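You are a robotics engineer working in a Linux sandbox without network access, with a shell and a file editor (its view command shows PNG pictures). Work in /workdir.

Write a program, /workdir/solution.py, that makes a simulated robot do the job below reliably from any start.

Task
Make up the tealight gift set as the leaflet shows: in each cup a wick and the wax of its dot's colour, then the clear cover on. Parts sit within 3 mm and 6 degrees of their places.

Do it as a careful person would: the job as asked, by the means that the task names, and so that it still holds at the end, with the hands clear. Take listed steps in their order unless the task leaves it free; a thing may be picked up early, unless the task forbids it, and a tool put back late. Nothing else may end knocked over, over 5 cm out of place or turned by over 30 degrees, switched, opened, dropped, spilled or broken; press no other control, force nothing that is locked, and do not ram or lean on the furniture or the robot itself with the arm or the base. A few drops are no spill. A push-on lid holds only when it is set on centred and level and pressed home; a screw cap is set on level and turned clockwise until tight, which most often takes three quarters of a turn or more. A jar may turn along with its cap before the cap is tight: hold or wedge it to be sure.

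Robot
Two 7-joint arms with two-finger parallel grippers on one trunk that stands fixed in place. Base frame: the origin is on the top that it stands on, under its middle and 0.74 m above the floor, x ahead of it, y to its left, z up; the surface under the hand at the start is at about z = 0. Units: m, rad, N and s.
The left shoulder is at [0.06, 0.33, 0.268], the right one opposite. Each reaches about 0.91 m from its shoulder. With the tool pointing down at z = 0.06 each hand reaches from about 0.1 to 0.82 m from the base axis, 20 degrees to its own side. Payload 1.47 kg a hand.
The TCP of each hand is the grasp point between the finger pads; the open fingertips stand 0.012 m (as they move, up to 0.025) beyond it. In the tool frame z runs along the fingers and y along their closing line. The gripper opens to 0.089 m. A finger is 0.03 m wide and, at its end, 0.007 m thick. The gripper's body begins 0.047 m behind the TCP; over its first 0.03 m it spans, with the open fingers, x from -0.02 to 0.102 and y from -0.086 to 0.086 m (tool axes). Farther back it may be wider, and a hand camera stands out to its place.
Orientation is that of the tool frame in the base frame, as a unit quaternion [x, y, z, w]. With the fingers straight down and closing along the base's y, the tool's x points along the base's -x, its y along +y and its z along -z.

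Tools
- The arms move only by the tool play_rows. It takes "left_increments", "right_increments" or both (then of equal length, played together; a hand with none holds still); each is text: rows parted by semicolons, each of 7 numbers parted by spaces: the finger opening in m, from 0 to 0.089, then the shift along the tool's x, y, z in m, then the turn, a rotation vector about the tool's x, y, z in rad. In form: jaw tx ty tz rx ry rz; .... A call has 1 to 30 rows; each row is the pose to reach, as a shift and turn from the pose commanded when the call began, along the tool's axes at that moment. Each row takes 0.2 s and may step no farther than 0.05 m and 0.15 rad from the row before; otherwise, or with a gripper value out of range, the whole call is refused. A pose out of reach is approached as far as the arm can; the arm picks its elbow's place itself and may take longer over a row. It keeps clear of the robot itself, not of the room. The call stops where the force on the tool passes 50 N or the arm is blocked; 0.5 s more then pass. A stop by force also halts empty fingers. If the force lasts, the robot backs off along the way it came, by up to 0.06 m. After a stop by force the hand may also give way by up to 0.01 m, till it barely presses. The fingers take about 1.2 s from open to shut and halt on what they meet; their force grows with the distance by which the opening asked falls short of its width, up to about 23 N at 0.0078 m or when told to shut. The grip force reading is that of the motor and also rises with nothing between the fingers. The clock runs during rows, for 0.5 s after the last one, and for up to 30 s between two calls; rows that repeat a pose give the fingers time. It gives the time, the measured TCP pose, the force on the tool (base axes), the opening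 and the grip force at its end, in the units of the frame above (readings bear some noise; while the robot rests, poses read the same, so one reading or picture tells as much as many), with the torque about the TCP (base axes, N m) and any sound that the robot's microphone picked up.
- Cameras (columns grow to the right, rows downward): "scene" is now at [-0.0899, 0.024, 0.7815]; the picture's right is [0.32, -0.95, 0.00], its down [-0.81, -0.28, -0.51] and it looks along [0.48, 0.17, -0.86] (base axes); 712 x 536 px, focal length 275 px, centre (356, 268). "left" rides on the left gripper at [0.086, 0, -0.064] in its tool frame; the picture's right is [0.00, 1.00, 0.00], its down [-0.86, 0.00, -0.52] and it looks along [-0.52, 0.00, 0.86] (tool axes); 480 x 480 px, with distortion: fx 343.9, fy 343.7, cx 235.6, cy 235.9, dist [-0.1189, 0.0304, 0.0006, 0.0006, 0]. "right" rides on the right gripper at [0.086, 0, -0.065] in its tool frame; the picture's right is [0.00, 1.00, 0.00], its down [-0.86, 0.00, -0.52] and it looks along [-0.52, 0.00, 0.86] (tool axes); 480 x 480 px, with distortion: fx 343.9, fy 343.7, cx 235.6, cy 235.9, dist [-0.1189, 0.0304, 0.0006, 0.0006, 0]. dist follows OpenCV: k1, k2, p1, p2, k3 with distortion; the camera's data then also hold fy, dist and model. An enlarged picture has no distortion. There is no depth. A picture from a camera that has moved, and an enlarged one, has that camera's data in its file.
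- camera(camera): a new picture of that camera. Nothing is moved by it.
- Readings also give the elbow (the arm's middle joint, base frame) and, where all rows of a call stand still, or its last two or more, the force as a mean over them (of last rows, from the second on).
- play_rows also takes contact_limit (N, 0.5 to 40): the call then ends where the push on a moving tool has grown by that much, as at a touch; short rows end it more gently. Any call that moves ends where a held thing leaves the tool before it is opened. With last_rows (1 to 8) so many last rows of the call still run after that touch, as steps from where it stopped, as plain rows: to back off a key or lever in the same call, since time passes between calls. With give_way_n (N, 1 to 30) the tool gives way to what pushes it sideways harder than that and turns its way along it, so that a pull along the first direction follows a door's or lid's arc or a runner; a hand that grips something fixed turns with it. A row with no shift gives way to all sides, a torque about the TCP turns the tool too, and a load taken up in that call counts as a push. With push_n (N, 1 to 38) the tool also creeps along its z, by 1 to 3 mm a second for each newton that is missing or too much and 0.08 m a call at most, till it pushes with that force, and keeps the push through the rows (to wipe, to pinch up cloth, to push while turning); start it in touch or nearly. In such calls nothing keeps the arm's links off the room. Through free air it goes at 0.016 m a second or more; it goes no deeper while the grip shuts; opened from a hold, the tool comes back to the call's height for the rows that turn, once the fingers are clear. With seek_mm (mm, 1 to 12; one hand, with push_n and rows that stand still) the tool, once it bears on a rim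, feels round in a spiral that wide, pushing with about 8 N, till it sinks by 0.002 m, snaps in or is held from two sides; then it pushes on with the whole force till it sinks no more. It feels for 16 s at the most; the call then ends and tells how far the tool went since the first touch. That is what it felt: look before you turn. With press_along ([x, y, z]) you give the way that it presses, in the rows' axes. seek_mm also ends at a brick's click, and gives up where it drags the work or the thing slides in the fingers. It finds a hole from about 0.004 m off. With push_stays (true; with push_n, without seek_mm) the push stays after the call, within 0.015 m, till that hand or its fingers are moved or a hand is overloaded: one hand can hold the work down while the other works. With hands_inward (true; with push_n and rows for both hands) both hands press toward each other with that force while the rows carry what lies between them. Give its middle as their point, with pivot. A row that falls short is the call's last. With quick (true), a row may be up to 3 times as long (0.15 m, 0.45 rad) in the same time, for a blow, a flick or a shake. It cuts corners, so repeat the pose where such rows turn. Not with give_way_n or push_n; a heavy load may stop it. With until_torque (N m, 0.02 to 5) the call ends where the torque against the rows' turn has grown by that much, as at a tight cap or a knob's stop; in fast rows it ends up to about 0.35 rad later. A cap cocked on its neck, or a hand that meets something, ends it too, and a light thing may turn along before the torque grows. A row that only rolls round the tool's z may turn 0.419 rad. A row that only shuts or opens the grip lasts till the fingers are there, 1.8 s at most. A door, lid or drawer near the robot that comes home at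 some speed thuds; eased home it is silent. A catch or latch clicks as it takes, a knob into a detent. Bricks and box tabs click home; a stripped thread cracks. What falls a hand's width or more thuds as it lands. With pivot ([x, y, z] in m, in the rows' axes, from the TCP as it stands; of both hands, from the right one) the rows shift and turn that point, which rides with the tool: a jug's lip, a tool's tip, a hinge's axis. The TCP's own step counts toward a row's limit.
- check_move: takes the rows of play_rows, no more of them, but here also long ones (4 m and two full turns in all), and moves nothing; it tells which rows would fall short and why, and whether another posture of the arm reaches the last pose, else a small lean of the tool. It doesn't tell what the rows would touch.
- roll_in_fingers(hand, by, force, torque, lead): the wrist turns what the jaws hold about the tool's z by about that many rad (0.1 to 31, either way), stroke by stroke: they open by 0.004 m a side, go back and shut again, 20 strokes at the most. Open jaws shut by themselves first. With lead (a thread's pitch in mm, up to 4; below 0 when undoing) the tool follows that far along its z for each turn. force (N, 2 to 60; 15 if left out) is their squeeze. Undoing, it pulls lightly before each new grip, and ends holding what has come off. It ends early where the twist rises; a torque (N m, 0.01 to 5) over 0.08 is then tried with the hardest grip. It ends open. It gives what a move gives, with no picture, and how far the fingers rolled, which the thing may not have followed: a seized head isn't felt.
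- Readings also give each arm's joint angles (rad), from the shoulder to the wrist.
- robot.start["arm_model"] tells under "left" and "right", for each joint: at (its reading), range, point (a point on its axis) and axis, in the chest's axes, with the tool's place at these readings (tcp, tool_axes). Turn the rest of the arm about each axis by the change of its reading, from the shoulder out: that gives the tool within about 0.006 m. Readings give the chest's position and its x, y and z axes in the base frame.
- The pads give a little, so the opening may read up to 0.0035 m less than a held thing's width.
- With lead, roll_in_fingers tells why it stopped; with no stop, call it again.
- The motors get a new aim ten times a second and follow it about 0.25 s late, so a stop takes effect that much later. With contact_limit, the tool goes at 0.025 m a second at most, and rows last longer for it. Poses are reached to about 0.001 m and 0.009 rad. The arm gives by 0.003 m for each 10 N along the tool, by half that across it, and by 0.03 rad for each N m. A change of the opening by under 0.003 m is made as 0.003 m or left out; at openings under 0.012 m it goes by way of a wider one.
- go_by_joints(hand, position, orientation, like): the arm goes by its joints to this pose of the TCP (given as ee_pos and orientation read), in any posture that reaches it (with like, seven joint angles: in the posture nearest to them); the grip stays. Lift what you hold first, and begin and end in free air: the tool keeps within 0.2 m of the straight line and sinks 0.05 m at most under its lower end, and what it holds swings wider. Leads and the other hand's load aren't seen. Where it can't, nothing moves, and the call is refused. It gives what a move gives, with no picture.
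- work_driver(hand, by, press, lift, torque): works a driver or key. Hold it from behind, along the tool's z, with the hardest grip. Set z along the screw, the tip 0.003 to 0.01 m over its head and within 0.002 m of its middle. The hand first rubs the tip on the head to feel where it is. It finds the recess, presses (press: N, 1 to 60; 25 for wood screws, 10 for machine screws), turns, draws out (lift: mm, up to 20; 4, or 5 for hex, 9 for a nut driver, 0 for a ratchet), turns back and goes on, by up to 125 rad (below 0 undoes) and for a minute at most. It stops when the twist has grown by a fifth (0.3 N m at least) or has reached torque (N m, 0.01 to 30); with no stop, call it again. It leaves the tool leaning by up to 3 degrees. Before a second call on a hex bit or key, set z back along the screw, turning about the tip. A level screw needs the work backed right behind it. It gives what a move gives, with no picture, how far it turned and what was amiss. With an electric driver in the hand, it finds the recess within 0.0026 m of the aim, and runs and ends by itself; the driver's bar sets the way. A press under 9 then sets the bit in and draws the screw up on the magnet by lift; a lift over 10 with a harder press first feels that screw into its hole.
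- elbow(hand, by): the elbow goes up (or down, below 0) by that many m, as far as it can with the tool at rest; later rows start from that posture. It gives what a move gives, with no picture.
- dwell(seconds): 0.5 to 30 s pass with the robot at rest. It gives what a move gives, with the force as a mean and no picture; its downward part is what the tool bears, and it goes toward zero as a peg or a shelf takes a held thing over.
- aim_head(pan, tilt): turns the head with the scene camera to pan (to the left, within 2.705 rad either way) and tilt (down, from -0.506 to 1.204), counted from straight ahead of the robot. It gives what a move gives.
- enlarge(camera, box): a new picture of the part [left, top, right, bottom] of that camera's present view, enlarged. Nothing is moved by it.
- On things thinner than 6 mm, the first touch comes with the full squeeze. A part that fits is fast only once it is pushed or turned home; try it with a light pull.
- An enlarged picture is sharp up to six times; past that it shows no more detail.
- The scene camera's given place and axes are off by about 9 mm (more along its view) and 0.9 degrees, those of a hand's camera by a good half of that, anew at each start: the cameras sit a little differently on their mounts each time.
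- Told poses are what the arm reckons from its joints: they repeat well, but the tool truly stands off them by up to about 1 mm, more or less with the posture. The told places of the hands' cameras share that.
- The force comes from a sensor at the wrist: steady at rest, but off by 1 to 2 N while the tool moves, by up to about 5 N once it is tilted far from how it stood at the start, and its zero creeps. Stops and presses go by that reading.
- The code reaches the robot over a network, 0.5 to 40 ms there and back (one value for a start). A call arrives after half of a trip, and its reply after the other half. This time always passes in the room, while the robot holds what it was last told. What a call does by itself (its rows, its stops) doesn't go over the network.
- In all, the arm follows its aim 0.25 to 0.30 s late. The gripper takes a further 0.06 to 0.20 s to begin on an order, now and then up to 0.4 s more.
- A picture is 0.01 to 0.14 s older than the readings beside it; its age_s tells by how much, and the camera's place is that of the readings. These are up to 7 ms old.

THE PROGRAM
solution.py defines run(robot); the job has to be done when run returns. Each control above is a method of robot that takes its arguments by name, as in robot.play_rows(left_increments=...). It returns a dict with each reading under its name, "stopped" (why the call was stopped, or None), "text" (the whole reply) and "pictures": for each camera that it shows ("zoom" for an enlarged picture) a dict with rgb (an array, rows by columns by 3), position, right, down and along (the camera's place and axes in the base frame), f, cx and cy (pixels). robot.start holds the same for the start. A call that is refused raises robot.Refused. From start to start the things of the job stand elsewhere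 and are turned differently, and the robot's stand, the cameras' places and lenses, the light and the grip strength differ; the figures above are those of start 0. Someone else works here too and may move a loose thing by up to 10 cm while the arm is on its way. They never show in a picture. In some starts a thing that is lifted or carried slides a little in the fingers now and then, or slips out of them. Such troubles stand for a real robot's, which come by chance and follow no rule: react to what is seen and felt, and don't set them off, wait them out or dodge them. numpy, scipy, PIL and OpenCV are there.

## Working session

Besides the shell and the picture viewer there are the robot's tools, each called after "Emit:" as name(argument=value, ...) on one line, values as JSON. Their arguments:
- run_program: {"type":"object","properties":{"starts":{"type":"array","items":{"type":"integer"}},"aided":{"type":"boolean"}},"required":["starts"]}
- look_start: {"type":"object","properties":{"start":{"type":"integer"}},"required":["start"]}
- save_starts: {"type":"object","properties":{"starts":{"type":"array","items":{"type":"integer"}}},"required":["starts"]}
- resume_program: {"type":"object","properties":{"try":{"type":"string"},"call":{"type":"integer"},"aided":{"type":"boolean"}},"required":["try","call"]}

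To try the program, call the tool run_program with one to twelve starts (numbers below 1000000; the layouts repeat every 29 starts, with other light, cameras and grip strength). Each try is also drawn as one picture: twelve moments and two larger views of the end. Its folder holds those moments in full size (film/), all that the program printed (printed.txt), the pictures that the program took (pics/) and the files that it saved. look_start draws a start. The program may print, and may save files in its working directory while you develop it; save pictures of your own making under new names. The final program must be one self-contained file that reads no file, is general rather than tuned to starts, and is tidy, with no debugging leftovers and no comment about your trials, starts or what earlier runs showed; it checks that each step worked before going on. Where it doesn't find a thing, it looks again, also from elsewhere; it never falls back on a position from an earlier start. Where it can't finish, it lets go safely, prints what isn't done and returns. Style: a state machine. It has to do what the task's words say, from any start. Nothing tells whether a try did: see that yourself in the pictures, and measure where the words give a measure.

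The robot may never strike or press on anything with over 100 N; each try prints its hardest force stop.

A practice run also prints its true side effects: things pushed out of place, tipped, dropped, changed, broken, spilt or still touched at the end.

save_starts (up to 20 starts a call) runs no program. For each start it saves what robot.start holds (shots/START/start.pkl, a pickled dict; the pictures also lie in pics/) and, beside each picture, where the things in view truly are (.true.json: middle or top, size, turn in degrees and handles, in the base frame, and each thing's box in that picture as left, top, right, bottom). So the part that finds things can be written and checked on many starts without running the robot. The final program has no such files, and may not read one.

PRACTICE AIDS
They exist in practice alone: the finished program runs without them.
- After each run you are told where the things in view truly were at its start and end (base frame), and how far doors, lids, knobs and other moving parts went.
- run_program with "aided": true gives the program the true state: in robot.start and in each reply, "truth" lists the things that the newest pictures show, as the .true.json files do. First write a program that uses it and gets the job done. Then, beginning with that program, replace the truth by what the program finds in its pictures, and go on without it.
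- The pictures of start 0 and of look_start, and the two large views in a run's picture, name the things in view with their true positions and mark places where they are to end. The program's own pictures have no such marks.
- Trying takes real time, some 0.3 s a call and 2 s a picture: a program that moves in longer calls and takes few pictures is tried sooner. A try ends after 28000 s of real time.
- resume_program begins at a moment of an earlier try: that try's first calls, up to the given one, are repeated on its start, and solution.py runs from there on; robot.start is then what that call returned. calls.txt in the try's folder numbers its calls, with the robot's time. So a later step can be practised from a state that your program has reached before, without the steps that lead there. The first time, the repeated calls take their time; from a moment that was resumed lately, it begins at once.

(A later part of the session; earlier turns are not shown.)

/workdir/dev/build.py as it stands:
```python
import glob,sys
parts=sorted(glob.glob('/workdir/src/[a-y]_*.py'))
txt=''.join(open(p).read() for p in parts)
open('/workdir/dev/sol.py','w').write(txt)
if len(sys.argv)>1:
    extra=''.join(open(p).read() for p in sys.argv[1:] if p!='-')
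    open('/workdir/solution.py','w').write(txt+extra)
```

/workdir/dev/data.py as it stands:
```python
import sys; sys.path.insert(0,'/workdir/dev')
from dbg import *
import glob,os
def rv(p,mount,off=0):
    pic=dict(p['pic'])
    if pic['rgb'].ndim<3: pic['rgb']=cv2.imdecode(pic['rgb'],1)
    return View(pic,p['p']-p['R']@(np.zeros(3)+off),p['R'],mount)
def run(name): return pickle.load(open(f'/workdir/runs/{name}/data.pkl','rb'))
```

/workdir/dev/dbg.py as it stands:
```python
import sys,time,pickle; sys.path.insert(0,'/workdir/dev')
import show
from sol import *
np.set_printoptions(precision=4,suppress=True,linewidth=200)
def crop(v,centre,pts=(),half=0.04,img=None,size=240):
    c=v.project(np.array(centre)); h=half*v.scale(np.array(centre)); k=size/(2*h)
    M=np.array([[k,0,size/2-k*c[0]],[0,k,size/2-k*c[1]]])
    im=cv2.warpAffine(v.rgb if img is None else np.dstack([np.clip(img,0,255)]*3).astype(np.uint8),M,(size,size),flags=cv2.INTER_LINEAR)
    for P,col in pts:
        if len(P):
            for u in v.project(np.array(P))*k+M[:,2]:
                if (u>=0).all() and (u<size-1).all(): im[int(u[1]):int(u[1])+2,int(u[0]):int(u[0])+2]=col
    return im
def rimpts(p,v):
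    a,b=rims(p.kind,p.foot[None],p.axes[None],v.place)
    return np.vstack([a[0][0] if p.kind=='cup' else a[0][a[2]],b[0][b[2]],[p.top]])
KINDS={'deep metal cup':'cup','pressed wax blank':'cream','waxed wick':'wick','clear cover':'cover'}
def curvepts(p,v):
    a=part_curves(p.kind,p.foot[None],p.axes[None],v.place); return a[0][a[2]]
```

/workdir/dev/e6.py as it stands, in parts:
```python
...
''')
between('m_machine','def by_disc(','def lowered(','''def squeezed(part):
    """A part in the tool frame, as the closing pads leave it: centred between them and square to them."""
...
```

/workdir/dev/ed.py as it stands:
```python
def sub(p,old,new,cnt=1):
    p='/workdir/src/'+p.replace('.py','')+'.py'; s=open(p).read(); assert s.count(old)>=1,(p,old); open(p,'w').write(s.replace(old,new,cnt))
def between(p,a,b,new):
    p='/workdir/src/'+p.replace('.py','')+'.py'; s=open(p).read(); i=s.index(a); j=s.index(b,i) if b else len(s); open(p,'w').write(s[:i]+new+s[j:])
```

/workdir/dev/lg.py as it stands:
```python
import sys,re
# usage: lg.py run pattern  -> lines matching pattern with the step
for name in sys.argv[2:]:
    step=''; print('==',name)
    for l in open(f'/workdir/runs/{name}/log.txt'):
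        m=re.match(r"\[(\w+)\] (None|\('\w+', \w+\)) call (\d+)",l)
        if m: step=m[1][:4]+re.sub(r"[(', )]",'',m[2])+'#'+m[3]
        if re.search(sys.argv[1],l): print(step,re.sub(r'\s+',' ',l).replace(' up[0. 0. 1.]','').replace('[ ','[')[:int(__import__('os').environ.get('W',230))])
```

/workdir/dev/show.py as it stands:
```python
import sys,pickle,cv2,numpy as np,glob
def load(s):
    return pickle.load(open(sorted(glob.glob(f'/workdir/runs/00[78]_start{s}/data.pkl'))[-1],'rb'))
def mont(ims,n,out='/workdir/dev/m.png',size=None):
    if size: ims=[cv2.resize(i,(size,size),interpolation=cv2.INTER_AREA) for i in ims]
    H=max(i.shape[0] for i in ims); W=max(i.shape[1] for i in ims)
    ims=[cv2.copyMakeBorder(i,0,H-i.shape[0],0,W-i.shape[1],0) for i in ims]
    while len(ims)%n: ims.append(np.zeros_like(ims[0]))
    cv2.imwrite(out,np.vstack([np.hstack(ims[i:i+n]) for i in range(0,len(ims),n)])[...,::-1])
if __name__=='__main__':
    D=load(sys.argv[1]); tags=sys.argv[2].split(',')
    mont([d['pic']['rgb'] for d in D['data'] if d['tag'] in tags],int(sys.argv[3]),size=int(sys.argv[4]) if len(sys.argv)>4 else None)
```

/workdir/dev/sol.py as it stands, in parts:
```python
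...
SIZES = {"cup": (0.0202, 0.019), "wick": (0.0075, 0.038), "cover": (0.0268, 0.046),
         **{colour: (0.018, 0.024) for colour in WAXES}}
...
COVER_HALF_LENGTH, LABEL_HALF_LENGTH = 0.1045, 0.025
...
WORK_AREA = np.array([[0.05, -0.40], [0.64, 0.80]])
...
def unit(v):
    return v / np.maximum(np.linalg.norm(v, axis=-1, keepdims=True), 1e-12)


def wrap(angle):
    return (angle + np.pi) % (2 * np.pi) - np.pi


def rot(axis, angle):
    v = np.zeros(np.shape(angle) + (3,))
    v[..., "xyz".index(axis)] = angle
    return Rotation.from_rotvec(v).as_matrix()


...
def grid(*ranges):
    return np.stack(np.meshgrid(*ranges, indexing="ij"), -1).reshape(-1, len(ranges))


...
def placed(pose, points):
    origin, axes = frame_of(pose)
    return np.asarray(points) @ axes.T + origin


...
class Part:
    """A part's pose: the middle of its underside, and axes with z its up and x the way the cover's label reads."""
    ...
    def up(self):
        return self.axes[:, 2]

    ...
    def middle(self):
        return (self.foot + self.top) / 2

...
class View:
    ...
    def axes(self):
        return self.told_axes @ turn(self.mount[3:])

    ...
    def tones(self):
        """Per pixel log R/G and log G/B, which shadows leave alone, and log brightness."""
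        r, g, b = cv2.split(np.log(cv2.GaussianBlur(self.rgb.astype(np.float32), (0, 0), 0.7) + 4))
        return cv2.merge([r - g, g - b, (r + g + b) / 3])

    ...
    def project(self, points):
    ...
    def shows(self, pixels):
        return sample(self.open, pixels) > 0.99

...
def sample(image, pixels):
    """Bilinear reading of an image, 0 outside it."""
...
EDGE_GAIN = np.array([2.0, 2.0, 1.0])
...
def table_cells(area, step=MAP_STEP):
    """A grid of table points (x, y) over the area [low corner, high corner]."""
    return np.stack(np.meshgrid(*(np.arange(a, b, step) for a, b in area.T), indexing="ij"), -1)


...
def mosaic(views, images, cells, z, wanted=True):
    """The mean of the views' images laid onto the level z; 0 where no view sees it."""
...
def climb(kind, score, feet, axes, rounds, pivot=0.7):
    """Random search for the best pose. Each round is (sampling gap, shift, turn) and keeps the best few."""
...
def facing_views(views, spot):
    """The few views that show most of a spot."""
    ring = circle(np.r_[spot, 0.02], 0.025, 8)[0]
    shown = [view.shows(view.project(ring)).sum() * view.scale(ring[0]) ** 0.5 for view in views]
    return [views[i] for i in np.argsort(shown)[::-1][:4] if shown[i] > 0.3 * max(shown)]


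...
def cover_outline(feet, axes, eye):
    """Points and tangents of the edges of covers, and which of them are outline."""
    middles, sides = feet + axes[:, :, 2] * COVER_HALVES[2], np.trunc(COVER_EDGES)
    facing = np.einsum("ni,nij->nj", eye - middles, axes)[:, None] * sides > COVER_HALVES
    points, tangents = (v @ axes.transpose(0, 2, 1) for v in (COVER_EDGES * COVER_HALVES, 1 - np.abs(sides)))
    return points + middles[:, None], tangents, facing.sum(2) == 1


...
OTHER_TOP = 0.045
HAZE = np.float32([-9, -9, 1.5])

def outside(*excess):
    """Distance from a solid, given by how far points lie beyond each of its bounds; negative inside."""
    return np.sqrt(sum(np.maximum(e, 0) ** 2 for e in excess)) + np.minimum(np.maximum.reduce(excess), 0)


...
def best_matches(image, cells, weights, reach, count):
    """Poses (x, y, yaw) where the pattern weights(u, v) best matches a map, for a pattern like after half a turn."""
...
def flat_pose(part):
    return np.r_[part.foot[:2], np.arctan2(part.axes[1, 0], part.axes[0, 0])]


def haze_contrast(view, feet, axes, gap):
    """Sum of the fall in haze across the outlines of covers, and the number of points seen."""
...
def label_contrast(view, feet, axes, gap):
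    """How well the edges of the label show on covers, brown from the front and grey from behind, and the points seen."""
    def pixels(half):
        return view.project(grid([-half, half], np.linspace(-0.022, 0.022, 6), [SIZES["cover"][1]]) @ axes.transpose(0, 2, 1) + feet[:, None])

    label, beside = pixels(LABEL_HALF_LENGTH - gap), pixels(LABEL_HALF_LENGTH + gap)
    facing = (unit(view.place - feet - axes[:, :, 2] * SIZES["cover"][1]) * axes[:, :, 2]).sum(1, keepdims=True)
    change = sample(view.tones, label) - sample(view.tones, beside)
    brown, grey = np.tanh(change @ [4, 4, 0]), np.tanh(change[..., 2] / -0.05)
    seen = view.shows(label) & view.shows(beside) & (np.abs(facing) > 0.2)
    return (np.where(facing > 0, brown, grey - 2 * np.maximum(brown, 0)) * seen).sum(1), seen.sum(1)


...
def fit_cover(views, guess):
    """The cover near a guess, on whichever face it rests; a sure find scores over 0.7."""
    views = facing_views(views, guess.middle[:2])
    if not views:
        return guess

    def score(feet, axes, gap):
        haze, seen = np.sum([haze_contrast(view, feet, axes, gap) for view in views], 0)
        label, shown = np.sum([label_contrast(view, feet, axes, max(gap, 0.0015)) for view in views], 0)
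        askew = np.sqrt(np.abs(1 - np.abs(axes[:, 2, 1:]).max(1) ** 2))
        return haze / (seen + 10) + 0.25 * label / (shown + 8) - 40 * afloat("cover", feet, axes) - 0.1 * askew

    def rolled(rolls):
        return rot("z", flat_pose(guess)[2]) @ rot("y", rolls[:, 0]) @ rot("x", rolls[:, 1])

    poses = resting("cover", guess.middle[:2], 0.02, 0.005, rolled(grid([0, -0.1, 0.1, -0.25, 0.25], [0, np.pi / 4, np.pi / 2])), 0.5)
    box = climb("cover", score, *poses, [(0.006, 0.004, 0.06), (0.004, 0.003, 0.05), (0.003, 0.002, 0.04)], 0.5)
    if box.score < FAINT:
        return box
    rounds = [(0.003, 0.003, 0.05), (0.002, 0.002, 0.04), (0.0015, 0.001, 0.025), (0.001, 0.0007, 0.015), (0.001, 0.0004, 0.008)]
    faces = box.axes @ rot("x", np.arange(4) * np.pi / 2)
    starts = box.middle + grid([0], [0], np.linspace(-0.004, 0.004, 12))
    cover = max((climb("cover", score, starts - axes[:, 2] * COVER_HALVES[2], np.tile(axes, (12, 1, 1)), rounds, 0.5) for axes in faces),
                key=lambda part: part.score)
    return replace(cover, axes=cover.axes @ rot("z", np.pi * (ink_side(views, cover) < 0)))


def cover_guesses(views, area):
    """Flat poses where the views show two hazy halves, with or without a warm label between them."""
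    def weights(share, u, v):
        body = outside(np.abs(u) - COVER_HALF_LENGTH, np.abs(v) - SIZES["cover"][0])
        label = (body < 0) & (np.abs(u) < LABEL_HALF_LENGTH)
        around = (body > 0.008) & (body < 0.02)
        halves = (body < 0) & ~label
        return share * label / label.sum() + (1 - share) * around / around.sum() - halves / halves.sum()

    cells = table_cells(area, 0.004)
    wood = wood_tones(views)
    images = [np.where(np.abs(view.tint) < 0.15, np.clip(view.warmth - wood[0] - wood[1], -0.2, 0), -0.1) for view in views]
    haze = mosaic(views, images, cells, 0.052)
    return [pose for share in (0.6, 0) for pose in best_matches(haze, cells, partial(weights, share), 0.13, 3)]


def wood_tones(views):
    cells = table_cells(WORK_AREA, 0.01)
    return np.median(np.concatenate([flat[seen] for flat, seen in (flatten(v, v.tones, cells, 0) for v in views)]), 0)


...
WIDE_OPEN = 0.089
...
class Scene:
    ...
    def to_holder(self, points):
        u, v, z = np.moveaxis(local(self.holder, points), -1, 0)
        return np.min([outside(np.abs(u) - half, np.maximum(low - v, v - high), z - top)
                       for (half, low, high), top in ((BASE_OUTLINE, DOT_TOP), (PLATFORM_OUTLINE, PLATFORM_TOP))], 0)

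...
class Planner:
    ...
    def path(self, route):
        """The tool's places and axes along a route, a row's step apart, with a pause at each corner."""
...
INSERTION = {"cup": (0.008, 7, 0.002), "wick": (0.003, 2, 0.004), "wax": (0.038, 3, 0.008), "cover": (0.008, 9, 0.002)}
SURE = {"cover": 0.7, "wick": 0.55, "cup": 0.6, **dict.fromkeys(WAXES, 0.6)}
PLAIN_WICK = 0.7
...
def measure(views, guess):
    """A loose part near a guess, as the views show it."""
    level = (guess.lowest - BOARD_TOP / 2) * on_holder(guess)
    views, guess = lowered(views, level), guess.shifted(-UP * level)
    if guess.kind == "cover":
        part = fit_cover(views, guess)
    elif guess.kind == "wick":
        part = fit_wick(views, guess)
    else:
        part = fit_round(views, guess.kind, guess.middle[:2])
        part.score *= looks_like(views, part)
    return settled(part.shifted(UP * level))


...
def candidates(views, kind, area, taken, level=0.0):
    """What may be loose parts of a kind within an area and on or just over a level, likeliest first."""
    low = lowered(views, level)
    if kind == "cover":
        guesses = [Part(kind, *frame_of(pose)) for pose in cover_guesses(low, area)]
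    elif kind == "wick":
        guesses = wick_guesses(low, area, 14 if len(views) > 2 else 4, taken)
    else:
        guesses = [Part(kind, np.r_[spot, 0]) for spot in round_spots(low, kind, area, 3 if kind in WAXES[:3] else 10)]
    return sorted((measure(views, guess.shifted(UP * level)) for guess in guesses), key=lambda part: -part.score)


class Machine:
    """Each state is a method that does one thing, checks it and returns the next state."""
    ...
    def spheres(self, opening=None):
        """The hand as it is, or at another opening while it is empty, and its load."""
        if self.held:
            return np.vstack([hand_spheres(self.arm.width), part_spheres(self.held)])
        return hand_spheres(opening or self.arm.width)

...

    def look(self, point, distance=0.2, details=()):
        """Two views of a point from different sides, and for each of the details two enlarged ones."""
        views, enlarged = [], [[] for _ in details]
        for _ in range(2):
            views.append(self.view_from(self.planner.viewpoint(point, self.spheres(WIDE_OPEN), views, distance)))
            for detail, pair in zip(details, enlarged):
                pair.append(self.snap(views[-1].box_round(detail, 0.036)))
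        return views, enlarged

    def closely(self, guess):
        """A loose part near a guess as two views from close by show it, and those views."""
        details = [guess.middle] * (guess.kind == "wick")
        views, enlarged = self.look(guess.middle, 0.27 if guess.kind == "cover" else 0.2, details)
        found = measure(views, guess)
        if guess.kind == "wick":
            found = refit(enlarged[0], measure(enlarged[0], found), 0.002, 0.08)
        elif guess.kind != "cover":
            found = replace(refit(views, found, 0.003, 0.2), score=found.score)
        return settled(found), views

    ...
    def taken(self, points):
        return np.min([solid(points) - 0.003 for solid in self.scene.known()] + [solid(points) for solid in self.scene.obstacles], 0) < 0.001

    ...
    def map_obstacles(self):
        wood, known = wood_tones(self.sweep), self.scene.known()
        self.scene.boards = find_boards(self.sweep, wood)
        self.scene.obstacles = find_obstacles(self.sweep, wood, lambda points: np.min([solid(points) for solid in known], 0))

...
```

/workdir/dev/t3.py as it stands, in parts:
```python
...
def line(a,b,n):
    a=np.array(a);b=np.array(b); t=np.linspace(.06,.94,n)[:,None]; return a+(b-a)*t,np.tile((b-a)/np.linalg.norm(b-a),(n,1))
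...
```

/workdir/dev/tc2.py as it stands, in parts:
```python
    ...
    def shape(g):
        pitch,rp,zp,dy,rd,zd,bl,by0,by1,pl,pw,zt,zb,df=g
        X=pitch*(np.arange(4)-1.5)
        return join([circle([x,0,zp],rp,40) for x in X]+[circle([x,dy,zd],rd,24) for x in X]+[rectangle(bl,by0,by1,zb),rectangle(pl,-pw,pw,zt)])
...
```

```bash
cd /workdir/dev; for s in 213 230 203 205; do W=230 python3 lg.py 'DROP|close look|located|on holder|SETBACK' 019_start$s | head -7; done; cat > t7.py <<'E'
from data import *
from show import mont
ims=[]
for s in (213,230,203,205):
    D=run(f'019_start{s}'); L=[d for d in D['data'] if d['state']=='survey' and len(d['pics'])>5]
    for d in (L[-1],L[-3]):
        T=[t for p in d['pics'] for t in p['truth'] if 'cover' in t['name']][0]; c=T['centre']
        V=facing_views([rv(p,D['mount']) for p in d['pics']],np.array(c[:2]))
        for v in V[:2]:
            ims.append(crop(v,c,half=0.125,size=300)); 
    print(s,T)
mont(ims,4)
E
python3 t7.py
```

```text
== 019_start213
locacoverNone#63  located <cover [349.2 -25.7 33.2] up[-0.01 -0.01 1. ] t1 s0.89 err[-0.8 0.3 1.2] t0> 
insecoverNone#86  DROP [0.29 0.51 0.16] -0.7 
takecoverNone#129  close look <cover [464.3 499.8 49.1] up[-0.2 0.16 0.97] t14 s0.32> <cover [469.5 500.5 36.5] up[0.44 0.9 0. ] t90 s0.25> 
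searcoverNone#136  on holder [<cover [229.7 179.7 28.2] up[-0.01 -0. -1. ] t179 s0.33>, <cover [177.8 304.2 71.8] up[-0.26 0.02 0.97] t15 s0.30>, <cover [177. 293.5 69.7] up[0.27 -0.96 -0. ] t90 s0.28>, <cover [173.4 306.1 74.2] up[0.09 -0.77 0.63]
searcoverNone#136  !! SETBACK no such part is in sight w 0.0888 
takecoverNone#185  close look <cover [108.7 270.7 46.1] up[0.97 0.25 0.08] t86 s0.34> <cover [110.9 270.9 53.5] up[-0.06 0.29 0.95] t17 s0.25> 
== 019_start230
locacoverNone#65  located <cover [400.4 -34.4 30.6] up[-0.03 -0.01 1. ] t2 s0.89 err[-0.6 0.6 -1.4] t0> 
insecoverNone#88  DROP [0.32 0.47 0.17] -1.1 
takecoverNone#134  close look <cover [512.8 332.1 42.9] up[1. -0.01 0.02] t89 s0.46> <cover [517.1 331.2 28.2] up[-0.05 -0.04 1. ] t4 s0.26> 
takecoverNone#134  close look <cover [510.8 235.8 38. ] up[1. -0.04 -0.04] t92 s0.42> <cover [510.4 238. 34.3] up[-0.05 -0.01 1. ] t3 s0.34> 
takecoverNone#134  close look <cover [442.1 238.3 27.6] up[0.02 0.07 -1. ] t176 s0.32> <cover [443.8 236.3 28.9] up[-0.05 0.03 -1. ] t177 s0.30> 
searcoverNone#156  on holder [<cover [248.4 358.4 28.3] up[-0.29 -0.96 -0.03] t92 s0.76 err[-0.6 0.4 1.3] t90>, <cover [132. 252.8 67.3] up[-0.96 0.25 -0.07] t94 s0.36>, <cover [270.6 352. 27.5] up[-0.3 -0.96 -0.02] t91 s0.34>, <cover [166.9 220.5 
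== 019_start203
locacoverNone#61  located <cover [407. 74. 32.4] up[-0.01 -0. 1. ] t1 s0.82 err[-0. 0. 0.4] t0> 
insecoverNone#85  DROP [0.26 0.27 0.2 ] -0.7 
takecoverNone#127  close look <cover [509.9 182.7 44. ] up[1. 0.01 0.09] t85 s0.48> <cover [518.6 181.7 32.8] up[-0.02 -0.09 -1. ] t175 s0.41> 
takecoverNone#127  close look <cover [518.4 92.6 43.4] up[0.01 0.11 -0.99] t174 s0.46> <cover [513.2 109.2 46.4] up[1. 0.09 0.03] t88 s0.39> 
takecoverNone#127  close look <cover [146.8 307.2 53.1] up[0.68 0.73 -0.05] t93 s0.32> <cover [135.4 327.4 55.6] up[0.22 -0.23 0.95] t19 s0.20> 
searcoverNone#149  on holder [<cover [305.9 360.6 29.2] up[0.06 1. -0.06] t93 s0.46 err[-0.1 -1.4 -0.8] t162>, <cover [347.4 410.5 79.6] up[-1. -0.05 0. ] t90 s0.41>, <cover [130.3 229.2 64.6] up[-0.64 0.15 0.75] t41 s0.29>, <cover [207.3 338.2 52.
== 019_start205
locacoverNone#57  located <cover [400.7 -85.8 33.2] up[-0.01 -0.01 1. ] t1 s0.90 err[-0.3 -0.8 1.2] t0> 
grascoverNone#65  !! SETBACK the part has been moved w 0.0647 
locacoverNone#110  located <cover [373.9 -98.1 32.9] up[-0. 0.01 1. ] t1 s0.93 err[-0.1 -1.1 0.9] t0> 
insecoverNone#135  DROP [0.34 0.42 0.22] 0.0 
takecoverNone#174  close look <cover [519.4 144.6 35.3] up[0.03 0.11 -0.99] t173 s0.52> <cover [525.9 148.7 26.5] up[-0.09 0.01 -1. ] t175 s0.37> 
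takecoverNone#174  close look <cover [410.4 596.4 55.7] up[-0.99 -0.1 0.1 ] t85 s0.36> <cover [404.8 594.6 29.4] up[0. 0.01 -1. ] t179 s0.39> 
213 {'name': 'clear cover', 'centre': [0.352, 0.552, 0.039], 'size': [0.209, 0.053, 0.046], 'yaw': -29.0, 'tilt': 163, 'foot_top_z': [0.009, 0.068]}
230 {'name': 'clear cover', 'centre': [0.249, 0.358, 0.027], 'size': [0.209, 0.053, 0.046], 'yaw': 163.0, 'tilt': 90, 'foot_top_z': [0.0, 0.053]}
203 {'name': 'clear cover', 'centre': [0.306, 0.362, 0.03], 'size': [0.209, 0.053, 0.046], 'yaw': -4.0, 'tilt': 162, 'foot_top_z': [0.0, 0.06]}
205 {'name': 'clear cover', 'centre': [0.363, 0.511, 0.033], 'size': [0.209, 0.053, 0.046], 'yaw': 6.0, 'tilt': 179, 'foot_top_z': [0.009, 0.056]}
```

View /workdir/dev/m.png

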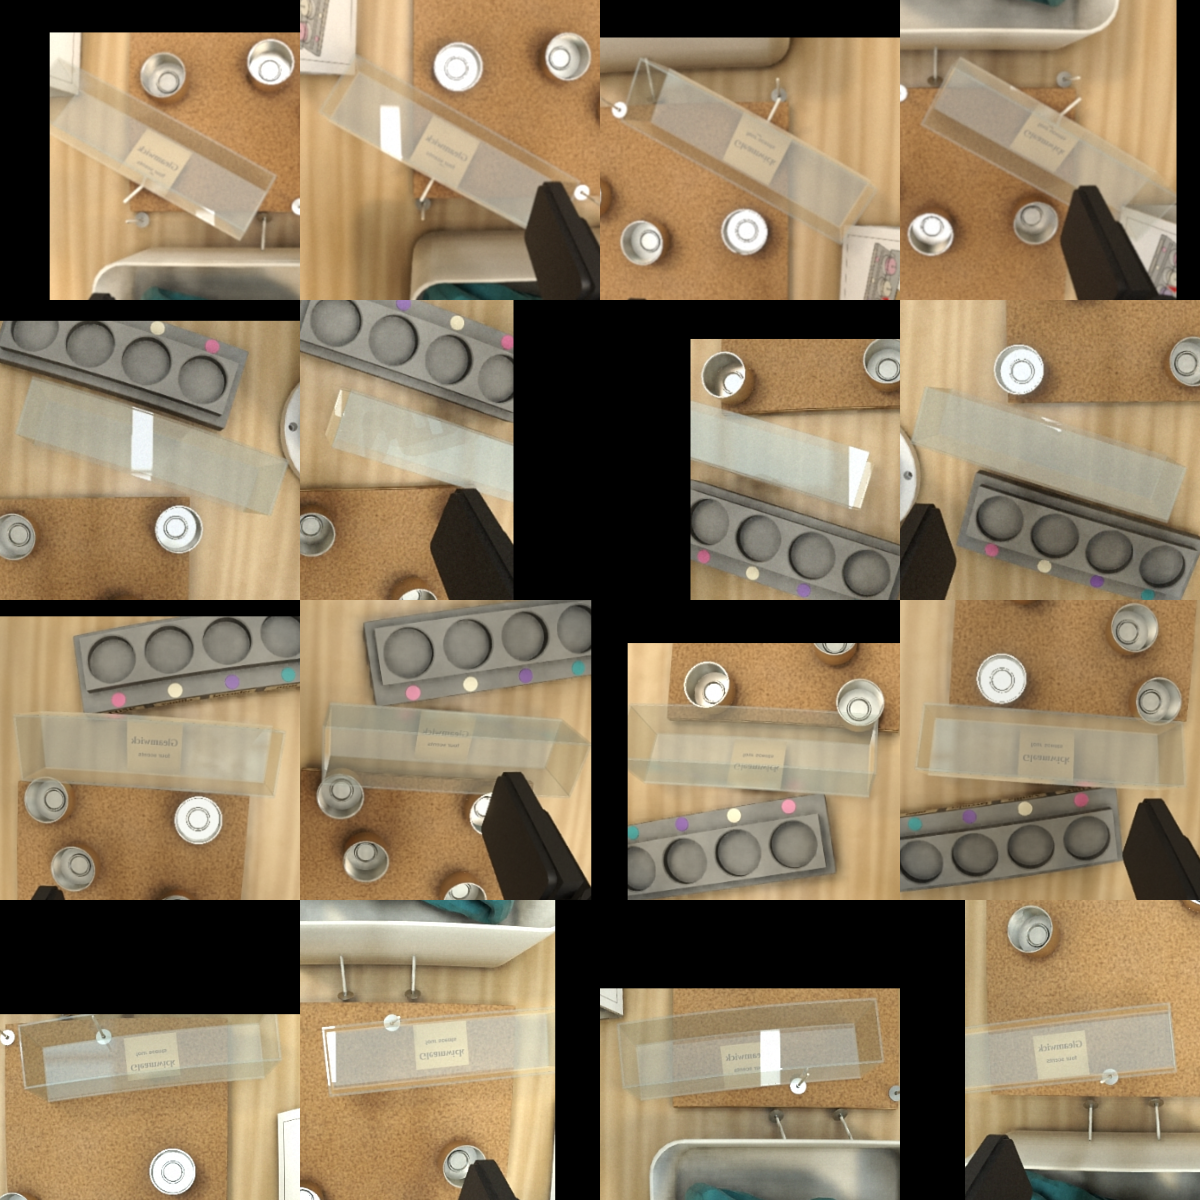

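```bash
cd /workdir/dev; W=330 python3 lg.py 'close look|located|SETBACK|pick' 019_start230 | sed -n '7,16p'; cat > t7.py <<'E'
from data import *
from show import mont
import sol
ims=[]
for s in (213,230,203,205):
    D=run(f'019_start{s}'); L=[d for d in D['data'] if d['state']=='survey' and len(d['pics'])>5]
    d=L[-1]; V=[rv(p,D['mount']) for p in d['pics']]
    cells=table_cells(WORK_AREA,0.004); wood=wood_tones(V)
    images=[np.where(np.abs(view.tint) < 0.15, np.clip(view.warmth - wood[0] - wood[1], -0.2, 0), -0.1) for view in V]
    for z in (0.052,0.025):
        m=mosaic(V,images,cells,z); im=np.dstack([np.clip(255+m*1200,0,255)]*3).astype(np.uint8).copy()
        for g in cover_guesses(V,WORK_AREA):
            a,b=((placed(g,[[-0.1,0,0],[0.1,0,0]])[:,:2]-WORK_AREA[0])/0.004).astype(int); cv2.line(im,tuple(a[::-1].tolist()),tuple(b[::-1].tolist()),(255,0,0),1)
        ims.append(cv2.resize(im,None,fx=2,fy=2))
mont(ims,2)
E
python3 t7.py
```

```text
searcoverNone#156  close look <cover [248.4 358.4 28.3] up[-0.29 -0.96 -0.03] t92 s0.76 err[-0.6 0.4 1.3] t90> <cover [248.5 358.2 28.4] up[-0.29 -0.95 -0.05] t93 s0.66 err[-0.5 0.2 1.4] t90> 
searcoverNone#156  !! SETBACK no such part is in sight w 0.0888 
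takecoverNone#212  close look <cover [513.8 301.7 42.2] up[-0.01 -0.1 -1. ] t174 s0.58> <cover [515.2 301.6 31.7] up[0.07 -0.07 -1. ] t174 s0.43> 
takecoverNone#212  close look <cover [498.7 94.8 49.2] up[0.13 0.18 -0.97] t167 s0.52> <cover [509.2 94.1 27.7] up[-0.03 0.01 -1. ] t178 s0.45> 
takecoverNone#212  close look <cover [454.5 410.1 36.4] up[0.05 0.03 1. ] t3 s0.30> <cover [449.3 399.8 48.8] up[0.23 -0.09 0.97] t15 s0.24> 
searcoverNone#233  !! SETBACK no such part is in sight w 0.0888 
takecoverNone#282  close look <cover [516.8 302.8 27.8] up[1. -0.06 -0.01] t90 s0.50> <cover [514.5 302.1 30.6] up[-1. 0.05 -0.09] t95 s0.38> 
searcoverNone#290  !! SETBACK no such part is in sight w 0.0888 
searcoverNone#341  !! SETBACK no such part is in sight w 0.0888 
searcoverNone#391  !! SETBACK no such part is in sight w 0.0888 
```

View /workdir/dev/m.png

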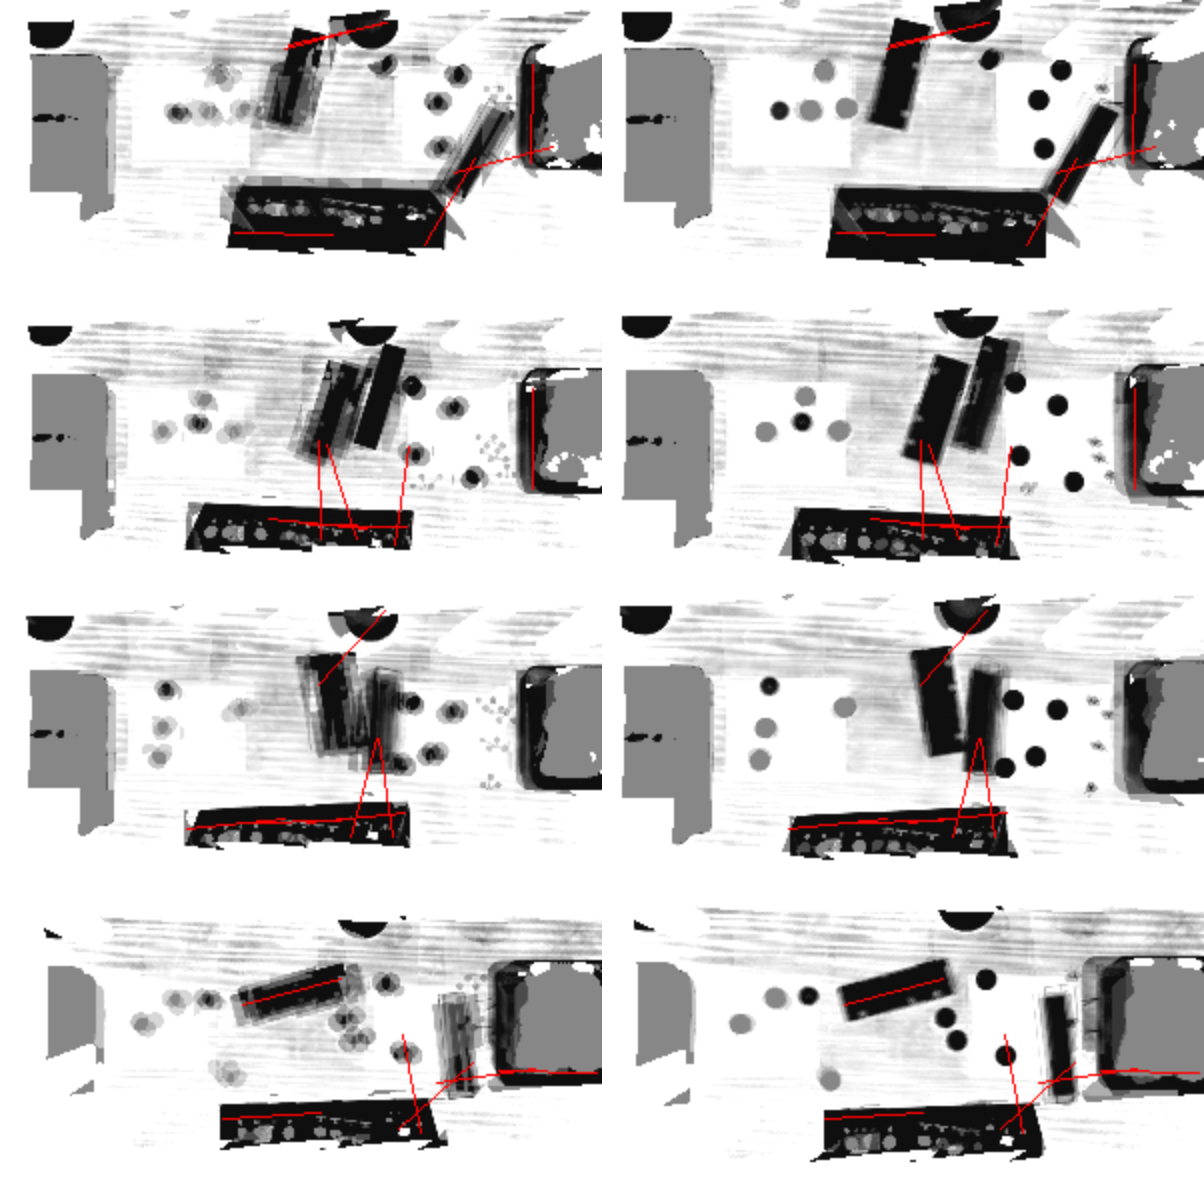

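```bash
cd /workdir/dev; cat > t8.py <<'E'
from data import *
from show import mont
import sol
ims=[]
for name,roll in (('019_start213',(163,-163)),('019_start230',(90,-90)),('019_start203',(162,-162)),('019_start205',(180,))):
    D=run(name); L=[d for d in D['data'] if d['state']=='survey' and len(d['pics'])>5]
    for d in (L[-1],L[-3]):
        T=[t for p in d['pics'] for t in p['truth'] if 'cover' in t['name']][0]; c=np.array(T['centre'])
        V=facing_views([rv(p,D['mount']) for p in d['pics']],c[:2])
        def score(feet,axes,gap):
            h,s=np.sum([haze_contrast(v,feet,axes,gap) for v in V],0); return h/(s+10)
        best=None
        for r in roll:
            ax=rot('z',np.radians(T['yaw']))@rot('x',np.radians(r))
            p=climb('cover',score,np.tile(c-ax[:,2]*0.023,(12,1)),np.tile(ax,(12,1,1)),[(0.002,0.001,0.03),(0.0015,0.001,0.02),(0.001,0.0005,0.01)],0.5)
            if not best or p.score>best.score: best=p
        p=best; print(name,round(p.score,2),((p.middle-c)*1000).round(1),p.up.round(2),[round(float(score(p.foot[None],p.axes[None],g)[0]),2) for g in (0.002,0.003,0.005)])
        for v in V[:2]:
            P,t,vis=cover_outline(p.foot[None],p.axes[None],v.place)
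            ims.append(crop(v,c,[(P[0][vis[0]],(255,0,0))],half=0.125,size=300,img=(v.tones@HAZE-np.median(v.tones@HAZE))*30+128))
            def px(h): return v.project(grid([-h,h],np.linspace(-0.022,0.022,6),[0.046])@p.axes.T+p.foot)
            a,b=px(0.022),px(0.028); ok=v.shows(a)&v.shows(b)
            if ok.any(): print('    facing %.2f'%(unit(v.place-p.top)@p.up),np.median((sample(v.tones,a)-sample(v.tones,b))[ok],0).round(2))
mont(ims,4)
E
python3 t8.py
```

```text
019_start213 0.71 [-0.3  0.4  0.4] [ 0.13  0.27 -0.96] [0.71, 0.63, 0.56]
    facing -0.90 [0.   0.05 0.15]
    facing -0.98 [0.01 0.05 0.17]
019_start213 0.64 [-0.2 -0.1  0.6] [ 0.13  0.24 -0.96] [0.66, 0.6, 0.48]
    facing -0.97 [0.01 0.05 0.16]
    facing -0.91 [0.01 0.06 0.14]
019_start230 0.61 [-1.   0.2 -0.4] [ 0.29  0.96 -0.02] [0.72, 0.78, 0.81]
    facing 0.06 [ 0.   -0.    0.03]
    facing -0.16 [-0.   -0.01  0.  ]
019_start230 0.53 [-1.4 -0.6  1.2] [-0.28 -0.96  0.01] [0.66, 0.74, 0.76]
    facing -0.00 [ 0.   -0.   -0.02]
    facing -0.26 [ 0.01  0.01 -0.02]
019_start203 0.6 [0.1 0.4 0.7] [-0.02 -0.3  -0.95] [0.65, 0.59, 0.54]
    facing -0.98 [0.03 0.05 0.04]
    facing -0.86 [0.02 0.05 0.05]
019_start203 0.64 [0.1 0.7 0.8] [-0.01 -0.3  -0.95] [0.66, 0.57, 0.49]
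    facing -0.85 [0.02 0.05 0.05]
    facing -0.98 [0.02 0.05 0.08]
019_start205 0.77 [0.1 0.2 0.3] [ 0.01  0.   -1.  ] [0.81, 0.76, 0.75]
    facing -0.92 [-0.01  0.04  0.13]
    facing -0.95 [-0.01  0.05  0.14]
019_start205 0.83 [0.3 0.1 0.7] [-0.01  0.01 -1.  ] [0.85, 0.84, 0.79]
    facing -0.94 [-0.01 -0.    0.1 ]
    facing -0.94 [-0.    0.04  0.12]
```

View /workdir/dev/m.png

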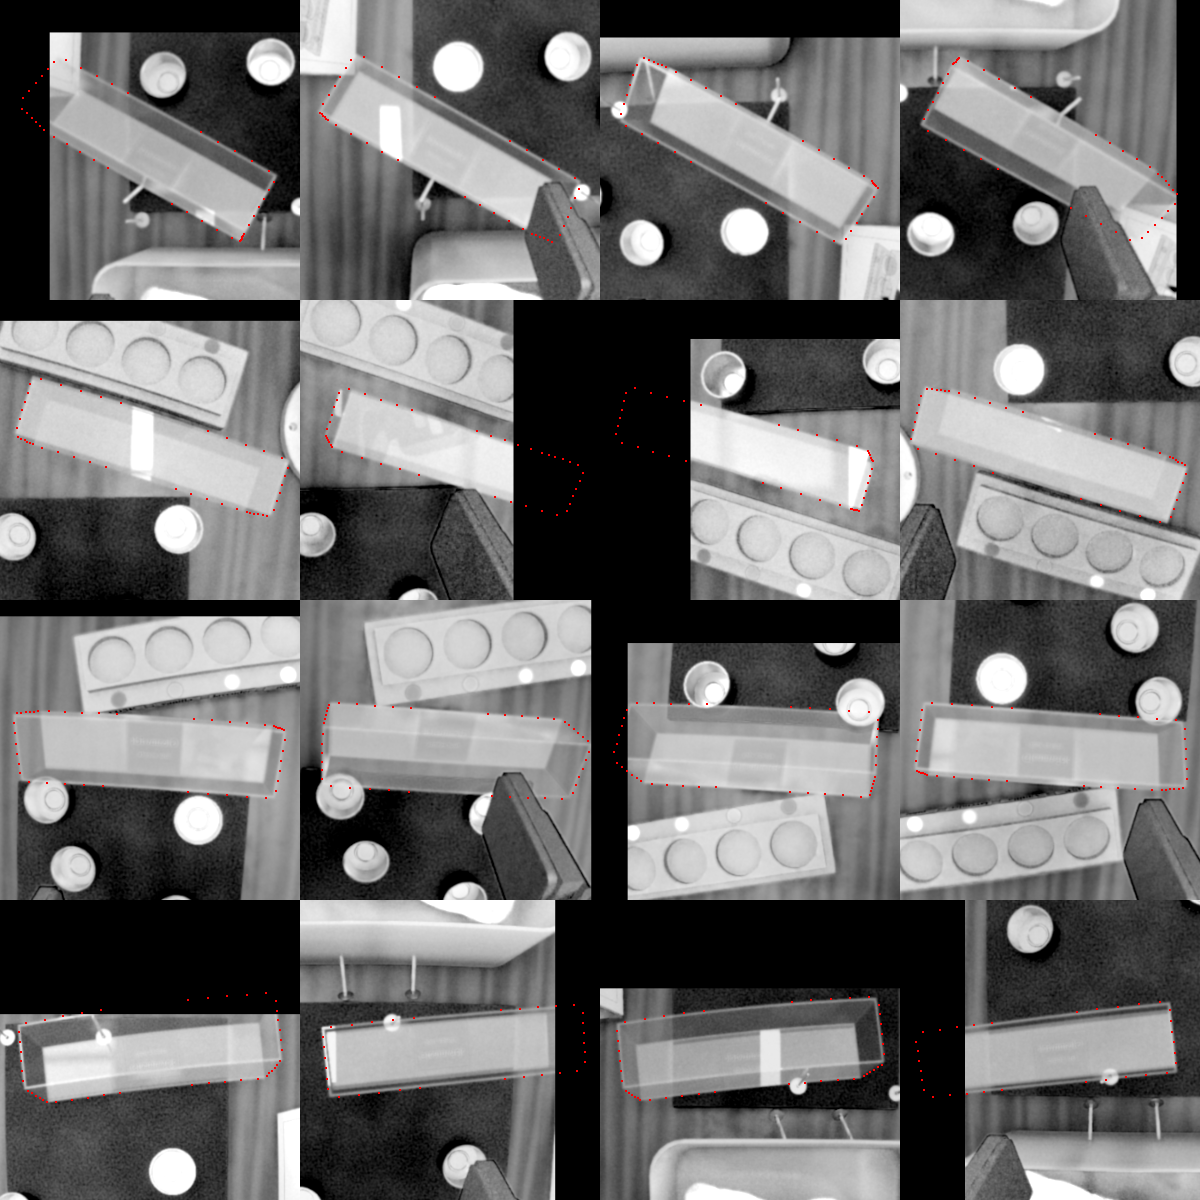

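```bash
cd /workdir/dev; cat > e7.py <<'E'
from ed import *
sub('g_room','HAZE = np.float32([-9, -9, 1.5])','HAZE = np.float32([-13, -13, 2.5])')
sub('g_room','brown from the front and grey from behind','brown from the front and faint from behind')
sub('g_room','''    brown, grey = np.tanh(change @ [4, 4, 0]), np.tanh(change[..., 2] / -0.05)
''','''    brown, faint = np.tanh(change @ [4, 4, 0]), np.tanh(np.linalg.norm(change * EDGE_GAIN, axis=2) / 0.06 - 0.6)
''')
sub('g_room','np.where(facing > 0, brown, grey - 2 * np.maximum(brown, 0))','np.where(facing > 0, 2 * brown - 1, faint * (brown < 0.7))')
sub('g_room','a sure find scores over 0.7."""','a sure find scores over 0.65."""')
sub('m_machine','"cover": 0.7,','"cover": 0.65,')
between('g_room','def cover_guesses(','def wood_tones(','''def cover_guesses(views, area, taken):
    """Flat poses where the views show a hazy bar, with or without a warm label; taken(points) tells where tall things are."""
    def weights(labelled, u, v):
        body = outside(np.abs(u) - COVER_HALF_LENGTH, np.abs(v) - SIZES["cover"][0])
        label = (body < 0) & (np.abs(u) < LABEL_HALF_LENGTH) & labelled
        around = (body > 0.006) & (body < 0.018)
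        hazy = (body < 0) & ~label
        return (5 * label + around) / (5 * label + around).sum() - hazy / hazy.sum()

    cells = table_cells(area, 0.004)
    free = ~ndimage.binary_dilation(taken(np.dstack([cells, np.full(cells.shape[:2], 0.065)])), iterations=7)
    wood = wood_tones(views)
    images = [np.where(np.abs(view.tint) < 0.15, np.clip(view.warmth - wood[0] - wood[1], -0.2, 0), -0.1) for view in views]
    return [pose for labelled, level, count in ((True, 0.052, 2), (False, 0.03, 5))
            for pose in best_matches(mosaic(views, images, cells, level, free), cells, partial(weights, labelled), 0.13, count)]


''')
sub('m_machine','cover_guesses(low, area)','cover_guesses(low, area, taken)')
sub('m_machine','''    def look(self, point, distance=0.2, details=()):''','''    def look(self, point, distance=0.2, details=(), yaws=None):''')
sub('m_machine','self.spheres(WIDE_OPEN), views, distance)))','self.spheres(WIDE_OPEN), views, distance, yaws)))')
sub('m_machine','''        details = [guess.middle] * (guess.kind == "wick")
        views, enlarged = self.look(guess.middle, 0.27 if guess.kind == "cover" else 0.2, details)
''','''        if guess.kind == "cover":
            broadside = flat_pose(guess)[2] + grid([-np.pi / 2, np.pi / 2], [0, -0.35, 0.35, -0.7, 0.7]).sum(1)
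            views, enlarged = self.look(guess.middle, 0.25, yaws=broadside)
        else:
            views, enlarged = self.look(guess.middle, details=[guess.middle] * (guess.kind == "wick"))
''')
E
python3 e7.py; python3 build.py; cat > tcov.py <<'E'
from data import *
import multiprocessing as mp, sys
cv2.setNumThreads(1)
def f(p,T):
    e=((p.middle-T['centre'])*1000).round(1) if T else None
    if e is not None and np.abs(e).max()>20: return f"<far {p.middle.round(2)} s{p.score:.2f}>"
    return f"<err{e} up{p.up.round(2)} pitch{p.axes[2,0]:.2f} dyaw{np.degrees(wrap(flat_pose(p)[2]-np.radians(T['yaw']))):.0f} s{p.score:.2f}>"
def job(name):
    D=run(name); out=[]; L=D['data']
    S=[i for i,d in enumerate(L) if d['state']=='survey' and len(d['pics'])>5]
    for i in ([S[0]] if sys.argv[2]=='first' else S[-int(sys.argv[2][4:]):] if sys.argv[2].startswith('last') else []):
        d=L[i]; m=Machine(type('R',(),dict(start=D['start']))); m.mount[:]=D['mount']
        m.sweep=V=[rv(p,m.mount) for p in d['pics']]; T=[t for p in d['pics'] for t in p['truth'] if 'cover' in t['name']][0]
        m.scene.holder=L[min(i+2,len(L)-1)]['holder']; m.map_obstacles()
        t=time.time(); C=[c for c in candidates(V,'cover',WORK_AREA,m.taken) if m.scene.to_holder(c.middle*[1,1,0])>0]
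        far=[round(float(c.score),2) for c in C if np.linalg.norm(c.middle-T['centre'])>0.02]
        out.append(f"{name[-3:]} {d['call']} t{T['tilt']} {f(C[0],T)} far{far[:2]} {time.time()-t:.0f}s")
    for d in L if sys.argv[2]=='locate' else []:
        if d['state']=='locate' and d['part'][0]=='cover' and d['pics']:
            V=[rv(p,D['mount']) for p in d['pics']]; T=[t for p in d['pics'] for t in p['truth'] if 'cover' in t['name']][0]
            t=time.time(); c=measure(V,Part(*d['part']))
            out.append(f"{name[-3:]} {d['call']} t{T['tilt']} {f(c,T)} {time.time()-t:.0f}s")
    return out
names=sorted(os.path.basename(n) for a in sys.argv[1].split(',') for n in glob.glob('/workdir/runs/'+a))
with mp.Pool(2) as pool:
    for r in pool.imap(job,names):
        for l in r: print(l.replace('  ',' '))
E
python3 tcov.py '019_*,018_start213,018_start230' last4
```

```text
213 886 t90 <err[ 0.9 -0.4 0.2] up[-0.24 -0.97 -0. ] pitch-0.00 dyaw-1 s0.90> far[0.43, 0.4] 19s
213 933 t90 <err[ 0.4 -0.6 0. ] up[-0.23 -0.97 0. ] pitch0.00 dyaw-0 s0.88> far[0.55, 0.43] 20s
213 982 t90 <err[0.2 0.2 1.8] up[-0.22 -0.98 -0.02] pitch-0.02 dyaw0 s0.91> far[0.51, 0.4] 24s
213 1035 t90 <err[0.1 0.4 0.2] up[-0.23 -0.97 0.01] pitch-0.00 dyaw-0 s0.82> far[0.4, 0.36] 23s
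230 1070 t93 <err[-0. -0.4 -0.2] up[ 0.79 0.62 -0.04] pitch0.06 dyaw0 s0.85> far[0.44, 0.44] 26s
230 1123 t93 <err[ 0.1 -0.2 -2.6] up[ 0.79 0.62 -0. ] pitch-0.04 dyaw-180 s0.95> far[0.49, 0.46] 31s
230 1173 t93 <err[-0.2 0. -0.7] up[ 0.78 0.62 -0.02] pitch0.06 dyaw1 s0.88> far[0.48, 0.42] 22s
230 1220 t93 <err[ 0.1 0.3 -1.1] up[ 0.79 0.62 -0.03] pitch0.05 dyaw0 s1.03> far[0.35, 0.32] 24s
203 405 t162 <err[0.5 5.5 7.5] up[ 0.04 -0.03 -1. ] pitch-0.05 dyaw-180 s0.51> far[0.35, 0.31] 28s
203 452 t162 <err[-0.6 -3.6 13.5] up[-0.09 -0.09 -0.99] pitch-0.09 dyaw2 s0.43> far[0.33, 0.29] 31s
203 510 t162 <err[ 0.7 -3.1 5.2] up[-0.02 -0.08 -1. ] pitch-0.01 dyaw-0 s0.53> far[0.28, 0.27] 27s
203 584 t162 <err[-0.1 -2.  3.7] up[ 0.01 -0.12 -0.99] pitch0.02 dyaw1 s0.53> far[0.31, 0.28] 21s
205 487 t179 <err[ 0.4 0.5 -0.1] up[-0.01 0.02 -1. ] pitch0.00 dyaw-180 s1.00> far[0.45, 0.45] 27s
205 537 t179 <err[ 0.2 -0.1 1.6] up[-0.02 0.01 -1. ] pitch-0.02 dyaw0 s0.98> far[0.41, 0.34] 27s
205 599 t179 <err[0.1 0.4 0.3] up[-0.01 0.02 -1. ] pitch-0.01 dyaw-0 s1.02> far[0.48, 0.41] 24s
205 658 t179 <err[0.2 0.6 0.2] up[ 0.01 -0.04 -1. ] pitch-0.00 dyaw-179 s0.87> far[0.44, 0.36] 20s
213 378 t163 <err[ 1.5 3.9 -4.8] up[-0.01 0.02 -1. ] pitch0.02 dyaw-180 s0.47> far[0.43, 0.32] 21s
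213 440 t163 <err[0.7 1. 0.1] up[-0.04 0.06 -1. ] pitch0.06 dyaw179 s0.45> far[0.34, 0.27] 20s
213 501 t163 <err[ 0.2 3.2 -3.3] up[ 0.05 0.05 -1. ] pitch-0.02 dyaw-179 s0.58> far[0.28, 0.25] 13s
213 554 t163 <err[-1.1 -1.5 -1.6] up[-0.01 0.06 -1. ] pitch0.04 dyaw177 s0.58> far[0.42, 0.41] 16s
230 405 t90 <err[-0.9 0.2 0.6] up[-0.29 -0.96 0.01] pitch0.01 dyaw0 s0.71> far[0.3, 0.28] 16s
230 435 t90 <err[-0.6 1.1 1.9] up[-0.29 -0.96 -0.02] pitch-0.02 dyaw-0 s0.69> far[0.38, 0.35] 21s
230 482 t90 <err[-0.8 0.3 1.2] up[-0.29 -0.96 0.02] pitch0.01 dyaw0 s0.63> far[0.38, 0.33] 13s
230 534 t90 <err[-0.8 -0.3 1.1] up[-0.28 -0.96 0.03] pitch-0.01 dyaw1 s0.82> far[0.37, 0.36] 13s
```

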